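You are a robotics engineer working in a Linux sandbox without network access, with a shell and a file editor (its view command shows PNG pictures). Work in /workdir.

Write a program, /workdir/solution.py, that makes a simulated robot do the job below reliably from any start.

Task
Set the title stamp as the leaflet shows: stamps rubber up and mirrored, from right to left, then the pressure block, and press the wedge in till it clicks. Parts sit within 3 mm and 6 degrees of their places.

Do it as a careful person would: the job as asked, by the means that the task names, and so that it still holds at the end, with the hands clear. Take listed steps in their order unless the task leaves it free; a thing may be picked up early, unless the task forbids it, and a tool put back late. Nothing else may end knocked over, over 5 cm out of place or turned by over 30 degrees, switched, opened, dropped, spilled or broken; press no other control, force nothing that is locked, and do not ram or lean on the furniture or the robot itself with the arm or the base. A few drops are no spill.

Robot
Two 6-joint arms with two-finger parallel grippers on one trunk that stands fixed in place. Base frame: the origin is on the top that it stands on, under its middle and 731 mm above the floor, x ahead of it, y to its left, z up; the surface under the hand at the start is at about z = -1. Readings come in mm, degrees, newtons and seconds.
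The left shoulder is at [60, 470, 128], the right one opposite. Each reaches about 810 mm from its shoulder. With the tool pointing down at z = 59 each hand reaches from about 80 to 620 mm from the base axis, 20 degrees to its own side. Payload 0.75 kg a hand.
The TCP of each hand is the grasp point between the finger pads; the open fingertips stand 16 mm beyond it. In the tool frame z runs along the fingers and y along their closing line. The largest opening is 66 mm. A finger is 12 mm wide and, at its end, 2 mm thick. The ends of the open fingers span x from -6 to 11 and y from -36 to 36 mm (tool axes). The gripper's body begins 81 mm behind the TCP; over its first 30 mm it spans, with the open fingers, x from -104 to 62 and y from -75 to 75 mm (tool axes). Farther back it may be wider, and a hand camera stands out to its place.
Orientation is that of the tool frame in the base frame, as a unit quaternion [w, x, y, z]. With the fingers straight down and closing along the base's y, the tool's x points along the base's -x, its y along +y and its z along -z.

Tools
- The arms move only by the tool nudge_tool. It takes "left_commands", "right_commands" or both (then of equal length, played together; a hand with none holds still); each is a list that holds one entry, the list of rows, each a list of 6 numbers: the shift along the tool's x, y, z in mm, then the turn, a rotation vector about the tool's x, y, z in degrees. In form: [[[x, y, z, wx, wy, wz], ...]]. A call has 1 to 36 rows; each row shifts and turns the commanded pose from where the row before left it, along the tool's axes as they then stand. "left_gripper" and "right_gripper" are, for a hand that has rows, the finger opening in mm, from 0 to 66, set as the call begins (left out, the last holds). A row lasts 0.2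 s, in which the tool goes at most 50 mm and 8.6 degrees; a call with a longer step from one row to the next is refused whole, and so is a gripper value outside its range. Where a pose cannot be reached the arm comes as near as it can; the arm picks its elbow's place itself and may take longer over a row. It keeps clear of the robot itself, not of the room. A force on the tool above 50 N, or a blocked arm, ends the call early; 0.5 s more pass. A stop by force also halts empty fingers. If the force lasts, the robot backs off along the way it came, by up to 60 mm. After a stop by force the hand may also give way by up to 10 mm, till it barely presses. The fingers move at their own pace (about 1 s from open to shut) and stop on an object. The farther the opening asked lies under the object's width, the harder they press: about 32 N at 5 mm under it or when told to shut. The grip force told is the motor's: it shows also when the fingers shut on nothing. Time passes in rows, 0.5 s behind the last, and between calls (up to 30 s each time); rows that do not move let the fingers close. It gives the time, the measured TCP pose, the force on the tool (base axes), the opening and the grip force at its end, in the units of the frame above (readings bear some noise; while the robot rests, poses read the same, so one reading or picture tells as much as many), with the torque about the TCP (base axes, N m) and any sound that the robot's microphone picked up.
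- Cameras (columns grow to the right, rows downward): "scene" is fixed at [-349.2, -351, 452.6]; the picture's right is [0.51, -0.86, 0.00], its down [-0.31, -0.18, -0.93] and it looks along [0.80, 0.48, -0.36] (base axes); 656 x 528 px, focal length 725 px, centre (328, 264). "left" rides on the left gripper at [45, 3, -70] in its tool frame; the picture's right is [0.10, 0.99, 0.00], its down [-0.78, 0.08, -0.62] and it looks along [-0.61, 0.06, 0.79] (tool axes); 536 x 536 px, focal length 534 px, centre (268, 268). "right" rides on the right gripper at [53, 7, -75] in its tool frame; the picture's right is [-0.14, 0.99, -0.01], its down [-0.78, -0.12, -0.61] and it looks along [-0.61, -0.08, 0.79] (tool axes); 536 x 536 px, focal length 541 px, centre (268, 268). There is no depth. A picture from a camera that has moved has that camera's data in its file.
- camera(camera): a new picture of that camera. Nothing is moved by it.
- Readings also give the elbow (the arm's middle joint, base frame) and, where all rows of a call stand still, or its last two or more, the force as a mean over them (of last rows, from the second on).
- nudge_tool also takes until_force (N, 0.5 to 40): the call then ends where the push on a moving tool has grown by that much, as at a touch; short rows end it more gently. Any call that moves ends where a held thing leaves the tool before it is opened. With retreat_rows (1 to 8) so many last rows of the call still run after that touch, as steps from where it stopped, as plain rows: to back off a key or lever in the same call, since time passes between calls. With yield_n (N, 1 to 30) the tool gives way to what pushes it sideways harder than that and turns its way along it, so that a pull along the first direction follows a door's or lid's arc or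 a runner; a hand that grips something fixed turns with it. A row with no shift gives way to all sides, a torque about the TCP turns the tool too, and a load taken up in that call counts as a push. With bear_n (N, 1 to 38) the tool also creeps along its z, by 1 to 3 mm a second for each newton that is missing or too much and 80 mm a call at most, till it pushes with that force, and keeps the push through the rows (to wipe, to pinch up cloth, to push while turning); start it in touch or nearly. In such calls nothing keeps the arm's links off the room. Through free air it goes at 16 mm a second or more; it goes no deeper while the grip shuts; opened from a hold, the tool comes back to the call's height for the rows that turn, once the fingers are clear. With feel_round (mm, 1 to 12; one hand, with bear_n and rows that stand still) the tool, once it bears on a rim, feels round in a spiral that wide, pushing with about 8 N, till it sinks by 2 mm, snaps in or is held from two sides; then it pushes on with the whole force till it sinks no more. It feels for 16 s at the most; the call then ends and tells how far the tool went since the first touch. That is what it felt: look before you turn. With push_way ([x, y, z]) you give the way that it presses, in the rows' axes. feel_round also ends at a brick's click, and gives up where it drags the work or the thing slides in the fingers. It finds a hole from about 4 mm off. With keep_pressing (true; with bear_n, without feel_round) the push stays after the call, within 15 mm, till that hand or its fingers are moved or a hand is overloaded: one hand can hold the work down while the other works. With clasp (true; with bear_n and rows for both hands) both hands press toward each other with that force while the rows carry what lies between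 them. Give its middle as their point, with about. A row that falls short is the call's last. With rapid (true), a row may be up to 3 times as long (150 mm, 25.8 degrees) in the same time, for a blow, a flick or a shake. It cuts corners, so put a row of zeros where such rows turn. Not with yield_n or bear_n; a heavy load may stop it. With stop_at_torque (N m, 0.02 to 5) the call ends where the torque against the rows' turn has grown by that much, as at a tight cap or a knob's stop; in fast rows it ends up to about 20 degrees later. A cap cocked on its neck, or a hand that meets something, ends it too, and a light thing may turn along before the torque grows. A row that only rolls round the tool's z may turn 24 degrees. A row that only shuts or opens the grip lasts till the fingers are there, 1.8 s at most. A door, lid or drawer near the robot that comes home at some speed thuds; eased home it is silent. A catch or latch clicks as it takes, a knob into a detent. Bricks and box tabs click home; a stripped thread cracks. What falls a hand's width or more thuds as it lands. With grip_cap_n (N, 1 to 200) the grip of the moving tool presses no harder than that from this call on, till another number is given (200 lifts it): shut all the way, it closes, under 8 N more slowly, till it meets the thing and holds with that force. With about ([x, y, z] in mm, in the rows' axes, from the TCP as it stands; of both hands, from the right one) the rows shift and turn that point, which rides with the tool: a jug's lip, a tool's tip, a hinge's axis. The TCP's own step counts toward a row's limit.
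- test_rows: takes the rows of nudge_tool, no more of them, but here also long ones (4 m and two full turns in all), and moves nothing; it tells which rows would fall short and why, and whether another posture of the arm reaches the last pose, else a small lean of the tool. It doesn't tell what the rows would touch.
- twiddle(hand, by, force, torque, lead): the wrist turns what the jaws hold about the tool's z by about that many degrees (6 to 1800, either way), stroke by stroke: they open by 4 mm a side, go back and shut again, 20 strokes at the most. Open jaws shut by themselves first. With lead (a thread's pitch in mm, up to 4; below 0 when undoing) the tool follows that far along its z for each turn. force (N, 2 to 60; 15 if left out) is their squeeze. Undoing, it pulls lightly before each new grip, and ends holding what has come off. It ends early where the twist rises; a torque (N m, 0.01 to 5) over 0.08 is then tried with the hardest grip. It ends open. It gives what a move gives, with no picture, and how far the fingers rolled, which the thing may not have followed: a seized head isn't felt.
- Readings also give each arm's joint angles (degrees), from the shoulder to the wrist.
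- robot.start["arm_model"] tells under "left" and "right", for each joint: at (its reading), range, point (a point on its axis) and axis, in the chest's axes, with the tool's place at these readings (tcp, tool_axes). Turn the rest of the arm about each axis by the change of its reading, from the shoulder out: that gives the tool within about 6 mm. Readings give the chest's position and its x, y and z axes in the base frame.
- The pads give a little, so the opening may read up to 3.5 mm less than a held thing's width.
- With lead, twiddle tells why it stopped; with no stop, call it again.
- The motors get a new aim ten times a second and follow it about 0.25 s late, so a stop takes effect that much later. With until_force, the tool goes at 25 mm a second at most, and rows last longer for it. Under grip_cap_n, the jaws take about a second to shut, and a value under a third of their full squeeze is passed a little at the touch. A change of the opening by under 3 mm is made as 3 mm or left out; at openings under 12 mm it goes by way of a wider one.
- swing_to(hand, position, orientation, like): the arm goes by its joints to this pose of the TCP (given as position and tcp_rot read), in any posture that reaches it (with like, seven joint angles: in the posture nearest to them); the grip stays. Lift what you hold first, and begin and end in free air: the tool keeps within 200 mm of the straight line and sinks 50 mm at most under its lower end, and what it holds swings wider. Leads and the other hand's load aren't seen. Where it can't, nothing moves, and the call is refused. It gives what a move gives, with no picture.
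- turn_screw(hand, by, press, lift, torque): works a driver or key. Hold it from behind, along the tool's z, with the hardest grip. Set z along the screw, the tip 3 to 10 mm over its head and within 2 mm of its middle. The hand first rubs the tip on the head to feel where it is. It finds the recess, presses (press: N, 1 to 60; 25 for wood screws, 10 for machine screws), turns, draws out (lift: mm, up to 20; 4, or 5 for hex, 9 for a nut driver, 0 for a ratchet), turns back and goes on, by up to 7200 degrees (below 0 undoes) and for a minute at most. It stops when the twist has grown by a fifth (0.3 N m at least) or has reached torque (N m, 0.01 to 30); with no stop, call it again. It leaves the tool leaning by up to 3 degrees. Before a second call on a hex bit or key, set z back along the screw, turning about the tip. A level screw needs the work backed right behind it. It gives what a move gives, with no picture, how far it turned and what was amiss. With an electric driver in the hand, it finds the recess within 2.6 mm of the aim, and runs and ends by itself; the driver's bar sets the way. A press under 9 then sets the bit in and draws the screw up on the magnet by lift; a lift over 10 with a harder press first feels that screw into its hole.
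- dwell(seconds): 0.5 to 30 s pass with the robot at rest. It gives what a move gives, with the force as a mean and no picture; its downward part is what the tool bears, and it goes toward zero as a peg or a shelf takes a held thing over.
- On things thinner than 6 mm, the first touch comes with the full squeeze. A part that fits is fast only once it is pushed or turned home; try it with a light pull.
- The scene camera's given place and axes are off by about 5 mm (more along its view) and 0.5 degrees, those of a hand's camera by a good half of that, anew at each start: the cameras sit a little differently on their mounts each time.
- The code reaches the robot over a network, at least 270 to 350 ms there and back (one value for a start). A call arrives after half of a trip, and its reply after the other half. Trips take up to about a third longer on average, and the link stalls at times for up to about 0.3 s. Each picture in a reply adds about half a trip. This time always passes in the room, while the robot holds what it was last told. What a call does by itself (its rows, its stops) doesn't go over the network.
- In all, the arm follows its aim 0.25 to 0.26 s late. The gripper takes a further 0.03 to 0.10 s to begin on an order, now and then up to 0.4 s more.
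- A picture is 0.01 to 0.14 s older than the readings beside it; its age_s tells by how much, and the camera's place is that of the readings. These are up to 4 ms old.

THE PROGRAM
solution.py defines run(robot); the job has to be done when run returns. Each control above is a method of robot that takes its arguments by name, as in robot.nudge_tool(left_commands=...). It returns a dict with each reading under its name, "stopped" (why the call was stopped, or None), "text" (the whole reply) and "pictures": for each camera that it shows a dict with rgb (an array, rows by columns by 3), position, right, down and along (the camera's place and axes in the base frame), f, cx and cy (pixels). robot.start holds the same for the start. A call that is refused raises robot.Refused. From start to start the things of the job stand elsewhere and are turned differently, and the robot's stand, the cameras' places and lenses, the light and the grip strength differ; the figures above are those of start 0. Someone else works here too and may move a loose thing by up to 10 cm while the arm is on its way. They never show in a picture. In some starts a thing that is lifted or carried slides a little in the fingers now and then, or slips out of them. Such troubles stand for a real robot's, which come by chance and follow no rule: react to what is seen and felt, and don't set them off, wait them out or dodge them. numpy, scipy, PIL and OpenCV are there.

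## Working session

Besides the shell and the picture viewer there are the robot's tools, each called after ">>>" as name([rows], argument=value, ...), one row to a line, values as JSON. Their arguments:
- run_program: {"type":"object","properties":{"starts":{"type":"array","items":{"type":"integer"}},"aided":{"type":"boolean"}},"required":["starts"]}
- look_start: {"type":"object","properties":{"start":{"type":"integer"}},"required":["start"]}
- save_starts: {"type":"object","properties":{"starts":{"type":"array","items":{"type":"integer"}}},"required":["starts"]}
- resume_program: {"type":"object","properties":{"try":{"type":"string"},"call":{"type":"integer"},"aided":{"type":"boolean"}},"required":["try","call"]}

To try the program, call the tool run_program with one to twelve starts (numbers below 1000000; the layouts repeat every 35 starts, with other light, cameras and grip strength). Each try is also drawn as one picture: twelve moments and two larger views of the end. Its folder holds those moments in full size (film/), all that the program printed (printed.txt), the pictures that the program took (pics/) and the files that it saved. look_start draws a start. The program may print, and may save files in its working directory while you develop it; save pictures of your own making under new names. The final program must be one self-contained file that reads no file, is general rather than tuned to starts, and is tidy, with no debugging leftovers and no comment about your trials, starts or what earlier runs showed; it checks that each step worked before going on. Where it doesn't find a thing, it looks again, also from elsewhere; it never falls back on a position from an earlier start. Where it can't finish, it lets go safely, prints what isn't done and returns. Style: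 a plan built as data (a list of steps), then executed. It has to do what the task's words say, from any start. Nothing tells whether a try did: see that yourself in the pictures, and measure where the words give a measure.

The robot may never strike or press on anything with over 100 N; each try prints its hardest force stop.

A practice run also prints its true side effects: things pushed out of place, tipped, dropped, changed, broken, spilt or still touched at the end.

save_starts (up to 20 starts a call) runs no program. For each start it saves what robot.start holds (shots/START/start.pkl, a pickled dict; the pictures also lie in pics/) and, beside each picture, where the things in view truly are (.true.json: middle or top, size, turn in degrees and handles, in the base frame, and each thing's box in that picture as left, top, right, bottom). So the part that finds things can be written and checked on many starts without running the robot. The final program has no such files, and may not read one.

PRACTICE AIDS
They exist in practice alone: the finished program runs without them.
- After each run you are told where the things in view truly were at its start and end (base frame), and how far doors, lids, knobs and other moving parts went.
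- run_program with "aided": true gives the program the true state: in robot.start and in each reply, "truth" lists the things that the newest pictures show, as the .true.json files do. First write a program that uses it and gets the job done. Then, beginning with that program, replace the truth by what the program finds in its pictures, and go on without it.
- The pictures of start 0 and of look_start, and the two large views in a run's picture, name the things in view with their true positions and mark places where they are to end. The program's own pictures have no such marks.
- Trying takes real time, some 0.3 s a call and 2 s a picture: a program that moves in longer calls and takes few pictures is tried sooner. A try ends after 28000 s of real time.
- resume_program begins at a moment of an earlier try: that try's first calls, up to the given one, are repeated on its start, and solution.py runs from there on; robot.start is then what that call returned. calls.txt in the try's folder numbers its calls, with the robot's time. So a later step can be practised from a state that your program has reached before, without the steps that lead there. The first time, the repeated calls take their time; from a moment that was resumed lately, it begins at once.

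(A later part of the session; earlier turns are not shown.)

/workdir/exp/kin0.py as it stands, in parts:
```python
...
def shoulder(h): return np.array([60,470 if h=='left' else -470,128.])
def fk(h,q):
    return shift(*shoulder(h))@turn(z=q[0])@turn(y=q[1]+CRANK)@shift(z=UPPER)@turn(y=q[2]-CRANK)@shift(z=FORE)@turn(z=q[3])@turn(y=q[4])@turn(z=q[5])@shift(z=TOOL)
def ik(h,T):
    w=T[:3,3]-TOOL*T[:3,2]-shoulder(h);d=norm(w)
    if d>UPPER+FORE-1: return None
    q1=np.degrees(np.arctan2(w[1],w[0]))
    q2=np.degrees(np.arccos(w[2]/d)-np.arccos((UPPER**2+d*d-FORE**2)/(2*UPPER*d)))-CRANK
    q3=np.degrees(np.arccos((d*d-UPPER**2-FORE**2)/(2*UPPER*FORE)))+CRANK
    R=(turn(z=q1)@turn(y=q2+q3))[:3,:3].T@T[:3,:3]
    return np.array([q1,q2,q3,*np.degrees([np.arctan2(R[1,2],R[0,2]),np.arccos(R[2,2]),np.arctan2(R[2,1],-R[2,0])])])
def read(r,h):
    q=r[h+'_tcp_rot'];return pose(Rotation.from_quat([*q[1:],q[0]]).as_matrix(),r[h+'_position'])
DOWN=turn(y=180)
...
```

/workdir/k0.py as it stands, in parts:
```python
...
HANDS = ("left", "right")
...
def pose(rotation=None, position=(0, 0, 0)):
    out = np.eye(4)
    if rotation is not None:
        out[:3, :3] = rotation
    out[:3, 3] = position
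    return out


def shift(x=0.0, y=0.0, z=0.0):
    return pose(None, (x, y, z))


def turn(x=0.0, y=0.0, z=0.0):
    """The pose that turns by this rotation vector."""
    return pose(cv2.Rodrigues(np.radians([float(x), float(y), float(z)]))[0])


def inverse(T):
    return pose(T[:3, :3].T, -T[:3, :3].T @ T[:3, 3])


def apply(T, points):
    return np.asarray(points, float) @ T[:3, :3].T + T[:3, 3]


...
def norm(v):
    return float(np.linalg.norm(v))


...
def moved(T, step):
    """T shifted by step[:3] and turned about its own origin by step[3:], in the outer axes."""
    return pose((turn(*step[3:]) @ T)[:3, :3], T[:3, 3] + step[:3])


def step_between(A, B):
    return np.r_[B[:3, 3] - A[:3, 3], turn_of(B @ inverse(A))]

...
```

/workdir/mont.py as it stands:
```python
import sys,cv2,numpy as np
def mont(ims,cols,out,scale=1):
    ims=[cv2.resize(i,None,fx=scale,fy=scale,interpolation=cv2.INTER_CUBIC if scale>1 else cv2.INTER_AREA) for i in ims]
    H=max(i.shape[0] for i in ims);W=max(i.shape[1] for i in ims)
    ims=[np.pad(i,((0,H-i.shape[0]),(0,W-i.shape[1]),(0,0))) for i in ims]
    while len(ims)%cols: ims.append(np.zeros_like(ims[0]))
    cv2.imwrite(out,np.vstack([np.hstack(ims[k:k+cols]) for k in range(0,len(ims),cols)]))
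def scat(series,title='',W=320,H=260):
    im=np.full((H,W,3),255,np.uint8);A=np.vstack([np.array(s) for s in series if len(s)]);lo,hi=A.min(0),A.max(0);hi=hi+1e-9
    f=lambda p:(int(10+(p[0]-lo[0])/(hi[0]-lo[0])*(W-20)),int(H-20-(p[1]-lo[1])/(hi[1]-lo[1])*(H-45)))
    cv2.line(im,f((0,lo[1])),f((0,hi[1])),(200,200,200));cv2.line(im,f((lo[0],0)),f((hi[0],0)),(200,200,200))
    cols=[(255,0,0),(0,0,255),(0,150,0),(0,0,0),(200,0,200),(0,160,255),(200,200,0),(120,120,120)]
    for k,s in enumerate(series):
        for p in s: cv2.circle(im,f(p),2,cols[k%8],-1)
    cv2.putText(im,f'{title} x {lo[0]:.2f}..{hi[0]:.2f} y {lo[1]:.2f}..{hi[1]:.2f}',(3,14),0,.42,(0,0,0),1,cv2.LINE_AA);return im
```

View /workdir/view/a.png

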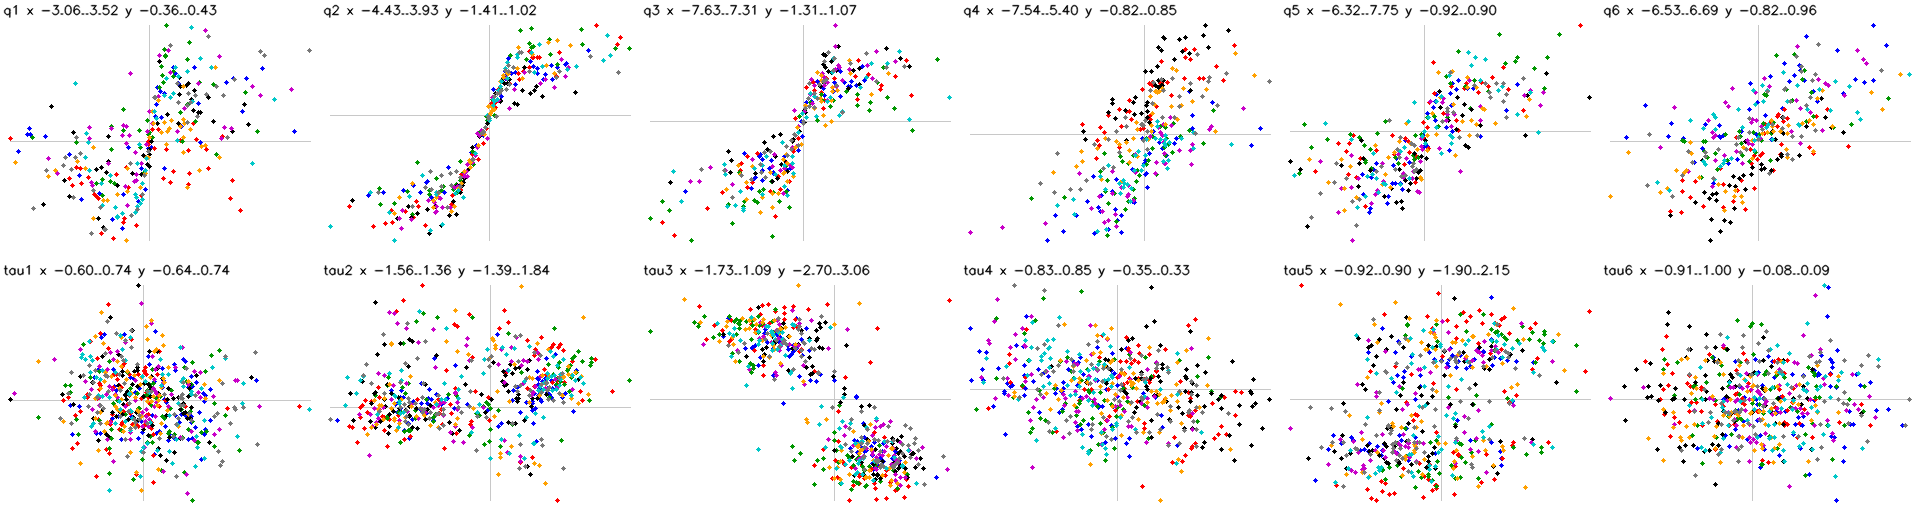

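```bash
cd /workdir
cat > src/c_view.py <<'E'
# ------------------------------------------------------------------ pictures


def sample(image, pixels):
    """The image at these (column, row) places, interpolated."""
    flat = np.ascontiguousarray(pixels, np.float32).reshape(-1, 2)
    padded = np.pad(flat, ((0, 1024 - len(flat) % 1024), (0, 0))).reshape(-1, 1024, 2)
    values = cv2.remap(image, padded, None, cv2.INTER_LINEAR, borderMode=cv2.BORDER_CONSTANT)
    return values.reshape(-1, *image.shape[2:])[:len(flat)].reshape(*pixels.shape[:-1], *image.shape[2:])


def blur(image, sigma):
    return cv2.GaussianBlur(image, (0, 0), sigma)


def grown(mask, size):
    return cv2.dilate(mask.astype(np.uint8), np.ones((size, size), np.uint8)) > 0


def camera_pose(picture):
    axes = np.array([picture["right"], picture["down"], picture["along"]]).T
    return pose(Rotation.from_matrix(axes).as_matrix(), picture["position"])


class View:
    """A picture with its camera's pose (eye) in the board's frame."""

    def __init__(self, picture, eye):
        self.rgb = picture["rgb"].astype(np.float32)
        self.focal = picture["f"]
        self.centre = np.array([picture["cx"], picture["cy"]]) - 0.5
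        self.eye = eye
        self.clear = np.pad(np.ones(np.array(self.rgb.shape[:2]) - 6, np.float32), 3)
        self.grey = np.median(self.rgb.reshape(-1, 3), axis=0)
        self.on_grid = False

    def project(self, points):
        local = (np.asarray(points, float) - self.eye[:3, 3]) @ self.eye[:3, :3]
        return self.centre + self.focal * local[..., :2] / np.maximum(local[..., 2:], 1.0)

    def rays(self, pixels):
        flat = (pixels - self.centre) / self.focal
        return np.concatenate([flat, np.ones_like(flat[..., :1])], axis=-1)

    def on_plane(self, pixels, height=0.0):
        return meet_plane(self.eye, self.rays(pixels), height)

    def all_pixels(self):
        return np.stack(np.meshgrid(np.arange(self.rgb.shape[1]), np.arange(self.rgb.shape[0])), axis=-1)

    def shows(self, points):
        return sample(self.clear, self.project(points)) > 0.99

    def outline(self, points, margin=0):
        """Mask of the convex outline of these points."""
        mask = np.zeros(self.rgb.shape[:2], np.uint8)
        hull = cv2.convexHull(np.clip(self.project(points), -2e4, 2e4).round().astype(np.int32))
        cv2.fillPoly(mask, [hull], 1)
        return grown(mask, 2 * margin + 1)

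    def tint(self, colours):
        """Log colour against the board's grey: lightness, red - green, yellow - blue."""
        logs = np.log((colours + 4.0) / (self.grey + 4.0))
        return logs @ np.array([[1 / 3, 1, 0.5], [1 / 3, -1, 0.5], [1 / 3, 0, -1]], np.float32)


def meet_plane(eye, rays, height=0.0):
    way = rays @ eye[:3, :3].T
    return eye[:2, 3] + way[..., :2] * (height - eye[2, 3]) / np.minimum(way[..., 2:], -1e-3)


# ------------------------------------------------------------------ the camera's pose, from the board's grid


def bare_board(view, margin):
    """Mask of the board's free surface; also sets the view's reference grey."""
    places = view.on_plane(view.all_pixels())
    inside = np.all(np.abs(places - BOARD_MIDDLE) < BOARD_HALF - margin, axis=-1) & (view.clear > 0)
    if inside.sum() < 3000:
        return None
    smooth = blur(view.rgb, 2.0)
    some = smooth[inside][::23]
    view.grey = np.median(some, axis=0)
    tints = view.tint(some)
    warmth = tints[:, 1] + tints[:, 2]
    view.grey = np.median(some[np.abs(warmth - np.percentile(warmth, 25)) < 0.06], axis=0)
    tints = view.tint(smooth)
    return inside & (np.hypot(tints[..., 1], tints[..., 2]) < 0.09) & (np.abs(tints[..., 0]) < 0.6)


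def grid_marks(view, margin):
    """Rays to the faint dark lines of the board: (rays, which board axis each one fixes, weight)."""
    bare = bare_board(view, margin)
    if bare is None:
        return None
    light = np.log(view.rgb.mean(axis=2) + 5)
    ridge = blur(light, 3.0) - blur(light, 0.7)
    bare = ~grown(~bare, 7) & ~grown(np.abs(blur(ridge, 1.0)) > 0.045, 11)
    places = view.on_plane(view.all_pixels()[bare][::11])
    places = places[np.linalg.norm(places - view.eye[:2, 3], axis=1) < 1.9 * view.eye[2, 3] + 60]
    if len(places) < 200:
        return None
    cell = np.clip(np.median(np.hypot(np.linalg.norm(places - view.eye[:2, 3], axis=1), view.eye[2, 3]))
                   / view.focal, 0.3, 0.7)
    spans = [np.arange(low, high, cell) for low, high in zip(places.min(0) - 5, places.max(0) + 5)]
    pixels = view.project(np.stack(np.meshgrid(*spans, [0.0], indexing="ij"), axis=-1)[:, :, 0])
    valid = sample(bare.astype(np.float32), pixels)
    flat = sample(ridge * bare, pixels)
    rays, axes, weights = [], [], []
    length = 32
    for axis in (0, 1):
        lines, seen, where = (np.swapaxes(a, 0, axis) for a in (flat, valid, pixels))
        lines = cv2.GaussianBlur(cv2.blur(np.ascontiguousarray(lines), (length, 1)), (1, 7), 0.9)
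        seen = cv2.blur(np.ascontiguousarray(seen), (length, 7))
        lines, seen, where = (a[:, length // 2::length // 2] for a in (lines, seen, where))
        before, after = np.roll(lines, 1, 0), np.roll(lines, -1, 0)
        depth = lines - np.maximum(np.roll(lines, 4, 0), np.roll(lines, -4, 0))
        if (seen > 0.7).sum() < 100:
            return None
        noise = 1.5 * np.median(np.abs(lines[seen > 0.7])) + 1e-5
        peak = (seen > 0.7) & (lines > before) & (lines >= after) & (depth > 2.2 * noise) & (lines > 1.8 * noise)
        part = 0.5 * (after - before)[peak] / (2 * lines - before - after)[peak]
        spots = where[peak] + part[:, None] * (np.roll(where, -1, 0) - where)[peak]
        rays.append(view.rays(spots))
        axes.append(np.full(len(spots), axis))
        weights.append(np.minimum(depth[peak] / noise - 1.7, 3.0) / 3.0)
    return np.vstack(rays), np.concatenate(axes), np.concatenate(weights)


def settle_on_grid(eye, prior, spread, marks, widths):
    """Least squares of the marks against the nearest grid lines: (pose, support, covariance)."""
    rays, axes, weights = marks
    rows = np.arange(len(axes))
    for width in widths:
        places = meet_plane(eye, rays)
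        miss = (places - BOARD_MIDDLE + GRID / 2)[rows, axes] % GRID - GRID / 2
        reach = np.c_[places, np.zeros(len(rows))] - eye[:3, 3]
        slope = np.eye(3)[axes]
        slope[:, 2] = -reach[rows, axes] / reach[:, 2]
        jacobian = np.c_[slope, np.radians(np.cross(reach, slope))]
        trust = weights * np.exp(-0.5 * (miss / width) ** 2)
        weighted = jacobian.T * trust / width ** 2
        normal = weighted @ jacobian + np.diag(spread ** -2.0)
        eye = moved(eye, np.linalg.solve(normal, step_between(eye, prior) / spread ** 2 - weighted @ miss))
    chance = 2.5 * widths[-1] / GRID
    support = [(trust - chance * weights)[axes == axis].sum() for axis in (0, 1)]
    return eye, np.array(support), np.linalg.inv(normal)


def fit_grid(view, millimetres, degrees, yaw=None, margin=6):
    """Corrects view.eye, good to about so much, by the grid. Gives the covariance, or None without a grid."""
    marks = grid_marks(view, margin)
    if marks is None or min(np.bincount(marks[1], minlength=2)) < 8:
        return None
    rays, axes, weights = marks
    prior, yaw = view.eye, yaw or degrees

    def steps(limit, step):
        return np.arange(-round(limit / step), round(limit / step) + 1) * step

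    guesses = []
    lifts = steps(millimetres, 0.03 * prior[2, 3] if prior[2, 3] < 200 else 6.0)
    for angles in itertools.product(steps(degrees, 2.0), steps(degrees, 2.0), steps(yaw, 2.0)):
        offsets = (meet_plane(moved(prior, np.r_[0, 0, 0, angles]), rays) - prior[:2, 3])[np.arange(len(axes)), axes]
        places = np.outer(1 + lifts / prior[2, 3], offsets) + (prior[:2, 3] - BOARD_MIDDLE)[axes]
        waves = np.exp(2j * np.pi * places / GRID) @ (weights[:, None] * np.eye(2)[axes])
        for lift, wave in zip(lifts, waves):
            guesses.append((np.abs(wave).sum(), np.r_[-np.angle(wave) * GRID / (2 * np.pi), lift, angles]))
    guesses.sort(key=lambda guess: -guess[0])
    spread = np.array([millimetres] * 3 + [degrees, degrees, yaw], float)
    fits = [settle_on_grid(moved(prior, step), prior, spread, marks, (3, 2, 2, 1.4, 1.4, 1, 0.7, 0.7, 0.5, 0.5))
            for step in [np.zeros(6)] + [guess[1] for guess in guesses[:14]]]
    eye, support, covariance = max(
        fits, key=lambda fit: fit[1].sum() - np.sum((step_between(prior, fit[0]) / spread) ** 2))
    view.support = (support, support.sum() / weights.sum())
    if support.min() < 4 or support.sum() < max(14, 0.3 * weights.sum()):
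        return None
    view.eye, view.on_grid = eye, True
    return covariance

E
cat > src/b_const.py <<'E'
# ------------------------------------------------------------------ the things of the job
# The board's frame: origin on the board under the holder's middle, x along the holder to the right, z up.

GRID = 25.0
BOARD_MIDDLE = np.array([0.0, 30.0])
BOARD_HALF = np.array([390.0, 155.0])

E
cat > dev.py <<'E'
import glob,pickle,time
exec(''.join(open(f).read() for f in sorted(glob.glob('/workdir/src/[a-y]_*.py'))))
import k0
from mont import *
np.set_printoptions(precision=2,suppress=True,linewidth=190)
DATA=[f'runs/006_start{s}' for s in(2,11,15,34)]+[f'runs/005_start{s}' for s in(1,3,10,15,22,33)]
def things(r):
    T=r['truth'];return T['things'] if isinstance(T,dict) else T
def board_of(L):
    H=[t for t in things(L[0]['r']) if t['name']=='stamp holder'][0]
    return shift(*H['centre'][:2],H['foot_top_z'][0])@turn(z=H['yaw'])
E
cat > t5.py <<'E'
from dev import *
out={}
for run in DATA:
    L=pickle.load(open(run+'/log.pkl','rb'));B=board_of(L);res=[]
    for h in HANDS:
        corr=np.zeros(6);n=0;bad=[];sup=[];t=time.time()
        for i,e in enumerate(L):
            if e['kind']!='pic' or e['h']!=h:continue
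            E0=inverse(B)@camera_pose(e['p']);v=View(e['p'],moved(E0,corr*.7))
            v.clear*=~grown(blur(v.rgb.mean(2),2)<.55*np.median(v.rgb[:200].mean(2)),5);v.support=(0,0)
            c=fit_grid(v,10,4);n+=1
            if c is None: bad.append((i,e['tag'],v.support));continue
            corr=step_between(E0,v.eye);res.append(dict(i=i,h=h,tag=e['tag'],eye=v.eye,E0=E0,corr=corr,sd=np.sqrt(np.diag(c)),sup=v.support,q=k0.ik(h,k0.read(e['r'],h))));sup.append(v.support[1])
        C=np.array([r['corr'] for r in res if r['h']==h])
        print(run,h,n,'bad',bad,'sup',np.percentile(sup,[0,10,50]),'mean',C.mean(0),'sd',C.std(0),'t %.2f'%((time.time()-t)/n))
    out[run]=res
pickle.dump(out,open('eyes.pkl','wb'))
for r in out[DATA[0]]:
    if r['h']=='left':print(r['i'],r['tag'][:7],r['corr'],r['sd'],r['q'].round())
E
python3 t5.py
```

```text
runs/006_start2 left 31 bad [] sup [0.79 0.84 0.87] mean [-1.47  1.2  -3.71  1.86  3.08 -3.19] sd [1.65 2.06 2.36 0.54 0.36 0.69] t 0.12
runs/006_start2 right 32 bad [] sup [0.84 0.87 0.88] mean [ 4.22  3.78  3.76 -1.53 -0.68  2.93] sd [0.97 1.38 0.61 0.25 0.43 0.09] t 0.12
runs/006_start11 left 29 bad [] sup [0.84 0.86 0.87] mean [ 1.14 -5.03 -6.89  0.04 -1.32  2.23] sd [0.56 0.95 1.2  0.18 0.18 0.12] t 0.13
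runs/006_start11 right 33 bad [] sup [0.83 0.84 0.86] mean [-1.53 -0.8   1.82 -0.48  1.59 -2.44] sd [1.41 2.25 1.13 0.3  0.3  0.28] t 0.12
runs/006_start15 left 31 bad [] sup [0.59 0.83 0.86] mean [ 5.24 -6.92 -0.21  0.49 -2.44  5.22] sd [1.35 3.27 1.46 0.47 0.56 0.13] t 0.12
runs/006_start15 right 32 bad [] sup [0.77 0.83 0.86] mean [ 0.32 -2.2   3.74 -1.41  2.21 -1.87] sd [1.92 1.37 2.02 0.3  0.18 0.36] t 0.13
runs/006_start34 left 28 bad [] sup [0.81 0.83 0.86] mean [-3.42  1.13  2.57 -0.19  0.26 -1.95] sd [2.4  2.47 0.48 0.21 0.28 0.04] t 0.12
runs/006_start34 right 34 bad [] sup [0.7  0.77 0.82] mean [ 5.3  -2.32  7.22 -1.85  3.91  2.72] sd [1.66 1.45 2.9  0.64 0.6  0.62] t 0.12
runs/005_start1 left 32 bad [] sup [0.81 0.82 0.86] mean [ 6.45 -0.99 -3.44  3.2   1.89  3.25] sd [2.69 1.48 2.53 0.57 1.63 1.16] t 0.10
runs/005_start1 right 33 bad [(154, 'holder', (0, 0)), (167, 'heart stamp', (0, 0)), (173, 'letter stamp', (0, 0)), (175, 'letter stamp', (0, 0))] sup [0.86 0.86 0.88] mean [ 2.49  1.25 -0.01 -0.37  0.74  0.69] sd [0.98 2.12 1.29 0.21 0.17 0.14] t 0.10
runs/005_start3 left 30 bad [(62, 'holder', (0, 0)), (68, 'holder', (0, 0)), (77, 'letter stamp', (0, 0))] sup [0.85 0.86 0.88] mean [-1.9   0.67 -2.91 -1.79  0.    1.58] sd [1.23 1.49 1.72 0.2  0.47 0.63] t 0.10
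runs/005_start3 right 34 bad [(165, 'heart stamp', (0, 0)), (171, 'letter stamp', (0, 0))] sup [0.86 0.88 0.89] mean [-2.66 -4.34  2.08 -0.69  2.21 -0.44] sd [1.41 1.78 1.63 0.5  0.13 0.25] t 0.10
runs/005_start10 left 29 bad [(77, 'letter stamp', (0, 0))] sup [0.85 0.87 0.89] mean [ 4.54 -3.86 -2.26  1.82 -0.85  0.11] sd [3.56 1.84 2.11 0.23 0.72 0.59] t 0.10
runs/005_start10 right 35 bad [] sup [0.82 0.84 0.86] mean [ 8.08  3.81  5.59 -4.26 -0.21 -1.72] sd [2.47 3.92 2.44 0.32 1.4  1.47] t 0.11
runs/005_start15 left 32 bad [] sup [0.81 0.84 0.87] mean [ 6.31 -8.12 -0.03 -0.34 -2.27  5.19] sd [2.01 3.71 1.83 0.7  0.87 0.23] t 0.10
runs/005_start15 right 33 bad [] sup [0.84 0.85 0.86] mean [-0.05 -2.95  4.98 -1.82  1.72 -1.91] sd [2.2  2.02 1.63 0.49 0.35 0.62] t 0.10
runs/005_start22 left 31 bad [(62, 'holder', (0, 0)), (81, 'letter stamp', (0, 0))] sup [0.68 0.79 0.83] mean [ 2.82 -2.17 -4.48  0.92  0.17  1.54] sd [0.91 1.3  0.76 0.12 0.65 0.28] t 0.10
runs/005_start22 right 32 bad [(148, 'holder', (0, 0)), (152, 'holder', (array([5.39, 7.47]), np.float64(0.6695481415440089)))] sup [0.78 0.79 0.83] mean [-4.14 -0.66 -1.05  0.33 -0.55 -2.34] sd [2.49 4.15 0.86 0.22 0.63 0.17] t 0.10
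runs/005_start33 left 31 bad [(83, 'letter stamp', (0, 0))] sup [0.81 0.84 0.87] mean [-5.14  6.01  0.87  1.28  2.02 -2.97] sd [2.94 3.25 1.53 0.56 0.28 0.46] t 0.09
runs/005_start33 right 33 bad [(167, 'heart stamp', (0, 0))] sup [0.84 0.84 0.88] mean [-0.91 -5.38 -1.27  0.    1.01  3.27] sd [1.34 1.1  0.8  0.32 0.8  0.15] t 0.09
3 survey [-0.79  0.84 -6.18  1.7   3.35 -1.78] [0.39 0.3  0.22 0.05 0.06 0.02] [-39. -16. 104.  -9. 103. -40.]
5 survey [ 0.39  0.14 -7.69  2.58  2.82 -1.71] [0.33 0.32 0.22 0.06 0.05 0.02] [-55.   1.  86. -12. 102. -56.]
7 survey [ 3.19 -1.48 -9.1   2.89  2.45 -0.97] [0.32 0.34 0.23 0.06 0.05 0.02] [-64.  27.  49. -14. 110. -68.]
10 finger [-2.92 -0.03 -5.53  1.88  3.21 -3.18] [0.31 0.26 0.35 0.09 0.07 0.04] [-43.  -3. 112.  -0.  71. -43.]
12 finger [-2.48  0.07 -5.57  1.85  3.27 -3.13] [0.4  0.27 0.34 0.1  0.1  0.04] [-43.  -3. 113.   0.  71. -43.]
14 finger [-2.51  0.15 -5.44  1.8   3.27 -3.14] [0.51 0.3  0.34 0.1  0.13 0.05] [-43.  -3. 112.   0.  71. -43.]
16 finger [-2.73  0.13 -5.39  1.8   3.2  -3.17] [0.52 0.33 0.36 0.11 0.13 0.05] [-43.  -3. 113.   0.  71. -43.]
18 holder [-1.73  3.4  -1.38  2.12  2.88 -3.43] [0.15 0.17 0.19 0.04 0.05 0.03] [-51.   8. 108.   0.  64.  39.]
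20 fric [-1.61  3.6  -1.64  1.97  2.9  -3.49] [0.14 0.16 0.2  0.04 0.06 0.03] [-49.   8. 110.  -0.  63.  43.]
26 fric [-1.45  3.51 -1.28  2.05  2.93 -3.4 ] [0.16 0.17 0.2  0.04 0.06 0.03] [-50.   8. 107.   1.  65.  39.]
32 fric [-1.72  3.23 -1.66  2.12  2.85 -3.53] [0.14 0.17 0.19 0.04 0.05 0.03] [-51.   9. 108.  -2.  63.  40.]
37 fric [-1.84  3.18 -1.74  2.08  2.93 -3.42] [0.14 0.17 0.19 0.04 0.05 0.03] [-50.   7. 108.  -3.  64.  42.]
43 fric [-1.75  3.61 -1.32  2.11  2.82 -3.46] [0.16 0.17 0.19 0.04 0.06 0.03] [-52.   8. 108.   1.  65.  38.]
49 fric [-1.33  3.45 -1.33  2.15  2.9  -3.43] [0.15 0.18 0.19 0.04 0.05 0.03] [-52.   9. 107.   1.  63.  39.]
54 fric [-1.69  3.77 -1.65  2.11  2.78 -3.54] [0.16 0.17 0.21 0.04 0.06 0.03] [-53.   7. 110.  -0.  63.  40.]
60 fric [-1.87  3.54 -1.37  2.07  2.84 -3.47] [0.16 0.17 0.19 0.04 0.06 0.03] [-51.  10. 107.   0.  65.  40.]
66 fric [-1.36  3.39 -1.41  2.14  2.92 -3.42] [0.15 0.17 0.19 0.04 0.05 0.03] [-52.   8. 107.   1.  64.  37.]
71 fric [-1.71  3.7  -1.2   2.08  2.89 -3.51] [0.15 0.16 0.19 0.04 0.06 0.03] [-52.   7. 110.   2.  63.  37.]
77 holder [-1.9  -1.95 -5.75  1.72  2.96 -3.34] [0.35 0.32 0.24 0.11 0.1  0.06] [-43.  20.  93. -13.  82. -38.]
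79 holder [-2.67  1.63 -3.53  2.11  2.91 -3.48] [0.17 0.16 0.22 0.06 0.05 0.04] [-52.  13. 104.  -0.  65.  -6.]
81 holder [-1.06 -3.03 -7.49  1.96  2.96 -3.61] [0.27 0.22 0.25 0.07 0.09 0.05] [-46.   9. 109. -11.  63. -85.]
83 holder [ 1.16 -1.31 -5.77  2.19  3.   -3.57] [0.11 0.17 0.19 0.05 0.04 0.03] [ -51.    9.  109.    0.   63. -140.]
85 holder [-2.   -0.33 -6.23  2.42  2.89 -3.32] [0.31 0.2  0.44 0.11 0.06 0.06] [-55.  14. 100.   0.  65. -55.]
88 pressur [ 2.15 -0.13 -4.29  1.52  3.68 -1.68] [1.01 2.54 0.72 1.05 0.36 0.13] [-46.  49.  41.   0.  90. -31.]
90 star st [ 2.22 -1.67 -4.15  1.65  4.48 -2.56] [1.32 2.39 0.67 1.05 0.51 0.16] [-37.  32.  73.   0.  76. -21.]
92 letter  [-2.01  1.49 -1.63  1.23  3.3  -3.43] [0.2  0.33 0.26 0.13 0.06 0.04] [-40.  15. 101.   0.  65.   6.]
94 letter  [-3.61  3.34 -2.8   2.03  2.83 -3.77] [0.19 0.14 0.2  0.05 0.07 0.03] [-52.  -4. 124.   0.  60.   2.]
96 letter  [-2.29 -0.58 -3.21  1.06  3.42 -3.63] [0.44 0.37 0.31 0.15 0.14 0.07] [-28.   5. 113.   0.  62. -10.]
98 letter  [-4.16  0.93 -5.08  1.75  3.09 -3.69] [0.15 0.08 0.17 0.04 0.03 0.03] [-44. -16. 136.   0.  60. -41.]
100 spare p [-3.28 -1.21 -4.32  0.59  3.39 -3.73] [0.25 0.12 0.2  0.05 0.07 0.04] [-25. -16. 137.  -0.  60. -45.]
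102 letter  [-2.27  1.79  0.19  0.04  3.47 -3.75] [0.13 0.15 0.19 0.04 0.05 0.03] [-15. -11. 132.  -0.  59.  53.]
```

```bash
cd /workdir; cat > t6.py <<'E'
from dev import *
from scipy.optimize import least_squares
out=pickle.load(open('eyes.pkl','rb'))
def grav(h,q):
    def U(q):
        A=shift(*k0.shoulder(h))@turn(z=q[0])@turn(y=q[1]+k0.CRANK)@shift(z=k0.UPPER);T=k0.fk(h,q);w=T[:3,3]-200*T[:3,2]
        return 9.81e-3*(0.8*A[2,3]*.7+0.75*(A[2,3]+w[2])/2+0.75*(w[2]+80*T[2,2]))
    return -np.array([(U(q+.01*np.eye(6)[i])-U(q))/np.radians(.01) for i in range(6)])
for mode in('off','sag','sag+base'):
  print(mode)
  for run in DATA[:4]+DATA[6:8]:
    L=pickle.load(open(run+'/log.pkl','rb'));B=board_of(L);res=[r for r in out[run] if r['sd'][:3].max()<.6]
    for r in res: r['g']=grav(r['h'],r['q']);r['M']=inverse(k0.fk(r['h'],r['q']))@B@r['E0']
    sd=np.r_[[.4,.4,.4,1e-3,1e-3,.4],*[[2]*6+[2.5]*3+[.3]*3+[1e-4 if mode=='off' else 1]*4+[3 if 'base' in mode else 1e-4]*3+[.5 if 'base' in mode else 1e-4]*2]*2]
    def f(x,raw=False):
        Bi=inverse(moved(B,x[:6]));o=[]
        for r in res:
            p=x[6:27] if r['h']=='left' else x[27:]
            q=r['q']+p[:6];q[1:5]+=p[12:16]*r['g'][1:5];S=shift(*k0.shoulder(r['h']))
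            d=step_between(Bi@moved(S,np.r_[p[16:21],0])@inverse(S)@k0.fk(r['h'],q)@moved(r['M'],p[6:12]),r['eye'])
            o.append(d if raw else d/np.hypot(r['sd'],[.15]*3+[.04]*3))
        return np.array(o) if raw else np.r_[np.ravel(o),x/sd]
    x=least_squares(f,np.zeros(48),x_scale=sd,max_nfev=6).x
    print(run[5:],'rms',f(x,1).std(0))
    if mode!='off':
      for p in(x[6:27],x[27:]):print('    ',p[:6],p[6:12],p[12:16],p[16:] if 'base' in mode else '')
E
python3 t6.py
```

```text
off
006_start2 rms [0.37 0.33 0.44 0.11 0.09 0.07]
006_start11 rms [0.29 0.36 0.39 0.08 0.08 0.05]
006_start15 rms [0.44 0.58 0.76 0.09 0.13 0.06]
006_start34 rms [0.49 0.6  0.36 0.09 0.06 0.05]
005_start10 rms [0.42 0.45 0.47 0.07 0.1  0.03]
005_start15 rms [0.66 0.34 0.49 0.07 0.08 0.04]
sag
006_start2 rms [0.38 0.29 0.38 0.09 0.09 0.07]
     [-1.31  0.15 -0.53  3.89  0.45  0.77] [ 0.93 -0.7   1.22  0.   -0.06 -0.02] [ 0.02  0.26 -0.79  0.08] 
     [-0.2   0.48  0.47  0.66  1.46 -2.88] [ 1.38  0.62 -2.3  -0.21  0.28 -0.07] [-0.04 -0.26  0.5  -0.14] 
006_start11 rms [0.28 0.35 0.32 0.09 0.08 0.05]
     [ 0.04 -0.29 -0.59 -0.64 -1.27 -1.21] [ 0.57  2.03  6.02 -0.09 -0.18 -0.06] [ 0.03  0.27 -0.45 -0.22] 
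     [-0.77 -0.24  0.07  1.76 -0.73  1.69] [-0.15  1.01 -2.23  0.09 -0.2   0.04] [ 0.01  0.05 -0.1  -0.18] 
006_start15 rms [0.46 0.52 0.75 0.1  0.13 0.06]
     [ 0.08 -0.69 -0.68 -1.37 -2.61 -3.93] [-2.93  0.56 -0.52 -0.35  0.05 -0.1 ] [0.   0.46 0.31 0.2 ] 
     [-1.14 -0.17 -0.25  2.7  -0.87  0.5 ] [ 1.97  0.77 -3.49  0.02  0.11  0.03] [-0.01  0.15  0.06 -0.9 ] 
006_start34 rms [0.44 0.56 0.35 0.09 0.08 0.05]
     [ 0.24 -0.44 -0.89  0.1   0.    1.89] [ 4.89 -0.32 -2.34  0.14  0.18  0.05] [ 0.01  0.5  -0.09 -0.45] 
     [-1.31 -0.62  0.41  4.52 -0.89 -5.83] [ 2.26  2.14 -6.69  0.18 -0.06 -0.14] [-0.    0.11  0.28 -0.33] 
005_start10 rms [0.39 0.48 0.43 0.06 0.08 0.03]
     [-1.39 -0.3   0.62  1.64 -1.14 -0.56] [-2.88  3.05  1.03  0.15 -0.21 -0.06] [ 0.   -0.17  0.92 -0.46] 
     [-2.22 -0.5  -0.13  4.28  2.32 -0.61] [-0.78  1.43 -2.46 -0.03  0.09 -0.02] [ 0.01  0.19 -0.16 -0.5 ] 
005_start15 rms [0.59 0.35 0.44 0.08 0.07 0.03]
     [-0.06 -0.41  0.12 -1.39 -2.6  -4.02] [-2.7   0.83 -1.45 -0.31  0.04 -0.08] [ 0.    0.07  1.46 -0.12] 
     [-1.14 -0.44 -0.17  2.65 -0.8   0.54] [ 2.19  0.41 -3.86 -0.03  0.16  0.04] [ 0.01  0.15  0.86 -0.71] 
sag+base
006_start2 rms [0.18 0.18 0.24 0.08 0.05 0.03]
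     [-1.26  0.02  0.28  3.59  0.19  0.8 ] [ 0.91 -0.56  1.19  0.03 -0.05  0.01] [ 0.    0.13 -0.17 -0.37] [ 4.25 -1.77  0.92  0.23 -0.22]
     [-0.06 -0.05  0.12  0.15  1.59 -2.72] [ 1.46  0.73  0.04 -0.14  0.27 -0.06] [-0.01 -0.13  0.2   0.4 ] [ 3.75 -0.21  1.38  0.17  0.56]
006_start11 rms [0.23 0.23 0.26 0.07 0.07 0.03]
     [ 0.24  0.75 -0.12 -0.99 -1.3  -1.12] [ 0.37  2.    5.55 -0.04 -0.13 -0.06] [-0.   -0.03  0.11 -0.22] [-4.66  2.02  0.37 -0.21 -0.53]
     [-0.55  0.15  0.01  1.77 -0.72  1.71] [-0.14  1.   -1.9   0.09 -0.2   0.02] [-0.    0.01 -0.03 -0.06] [-1.69 -1.27  0.33  0.1  -0.09]
006_start15 rms [0.24 0.25 0.67 0.07 0.12 0.04]
     [ 0.15 -0.17 -0.33 -1.05 -2.37 -4.14] [-2.91  0.5  -0.01 -0.36  0.07 -0.1 ] [-0.    0.13 -0.07  0.72] [-7.37  1.59 -0.23 -0.28  0.19]
     [-0.87  0.22 -0.07  2.44 -0.67  0.68] [ 1.99  0.81 -2.55  0.03  0.12  0.03] [-0.01 -0.09 -0.24 -0.41] [-4.2  -2.05  0.44  0.16  0.2 ]
006_start34 rms [0.22 0.25 0.21 0.06 0.06 0.03]
     [-0.04  0.3  -0.43  0.02  0.16  1.7 ] [ 4.57 -0.54 -1.38  0.12  0.2   0.04] [-0.02  0.1  -0.05  0.2 ] [ 1.31  1.17  1.48  0.05 -0.04]
     [-1.24 -0.14  0.36  4.27 -0.76 -5.57] [ 2.09  2.18 -4.16  0.22 -0.02 -0.14] [-0.   -0.01  0.12  0.37] [-0.93 -4.49  2.33  0.37  0.08]
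005_start10 rms [0.16 0.18 0.28 0.04 0.06 0.02]
     [-1.09 -0.18 -0.16  1.9  -0.97 -0.64] [-2.65  2.84  1.12  0.09 -0.21 -0.06] [-0.   -0.07 -0.17 -0.17] [-0.92  0.74 -1.15  0.1   0.33]
     [-1.75  0.03 -0.04  4.34  2.28 -0.44] [-0.89  1.83 -2.51  0.    0.16 -0.03] [-0.01  0.1   0.28 -0.27] [ 5.58 -2.48 -1.01  0.28 -0.22]
005_start15 rms [0.13 0.18 0.29 0.05 0.03 0.02]
     [ 0.16 -0.27  0.19 -1.08 -2.33 -4.11] [-2.63  0.55  0.3  -0.37 -0.   -0.09] [ 0.   -0.08  0.32  0.35] [-7.43  1.73 -0.4  -0.14  0.33]
     [-0.87  0.14 -0.37  2.42 -0.71  0.69] [ 2.13  0.69 -3.15  0.02  0.15  0.03] [-0.01  0.06 -0.02 -0.63] [-3.82 -1.33 -0.35  0.22  0.17]
```

```bash
cd /workdir
cat > t7.py <<'E'
from dev import *
out=pickle.load(open('eyes.pkl','rb'))
W=[];S=[];Hh=[]
for run in DATA:
    L=pickle.load(open(run+'/log.pkl','rb'));B=board_of(L)
    for r in out[run]:
        e=L[r['i']];v=View(e['p'],r['eye'])
        g=v.rgb.mean(2);sharp=np.percentile(np.abs(blur(g,.7)-blur(g,1.4)),99.8)/np.percentile(np.abs(blur(g,2)-blur(g,4)),99.8)
        for t in things(e):
            c=apply(inverse(B),t['centre']);d=norm(c-v.eye[:3,3]);px=v.project(c)
            if 'holder' in t['name']:
                c=np.array([-105 if r['h']=='left' else 105,0,15.]);d=norm(c-v.eye[:3,3]);px=v.project(c)
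            if d>230 or abs(px[0]-268)>110 or not 70<px[1]<460: continue
            k=d/v.focal*(8 if 'holder' not in t['name'] else 7);M=np.array([[-k,0,200+k*px[0]],[0,-k,200+k*px[1]]])
            im=cv2.warpAffine(np.clip(v.rgb[:,:,::-1]*150/np.median(v.rgb[:250],axis=(0,1))[::-1],0,255).astype(np.uint8),M,(400,400),flags=cv2.INTER_CUBIC)
            cv2.putText(im,f"{run[5:]} {r['i']} {t['yaw']} {t['tilt']}",(3,14),0,.5,(0,0,0))
            (W if 'wedge' in t['name'] else Hh if 'holder' in t['name'] else S).append((-sharp/d,run+r['h'],im))
def top(X,n,m=1):
    o=[];seen=[]
    for x in sorted(X,key=lambda x:x[0]):
        if seen.count(x[1])<m:seen.append(x[1]);o.append(x[2])
    return o[:n]
mont(top(W,10)+top(S,3)+top(Hh,2),5,'view/a.png')
E
python3 t7.py
```

```text
(no output)
```

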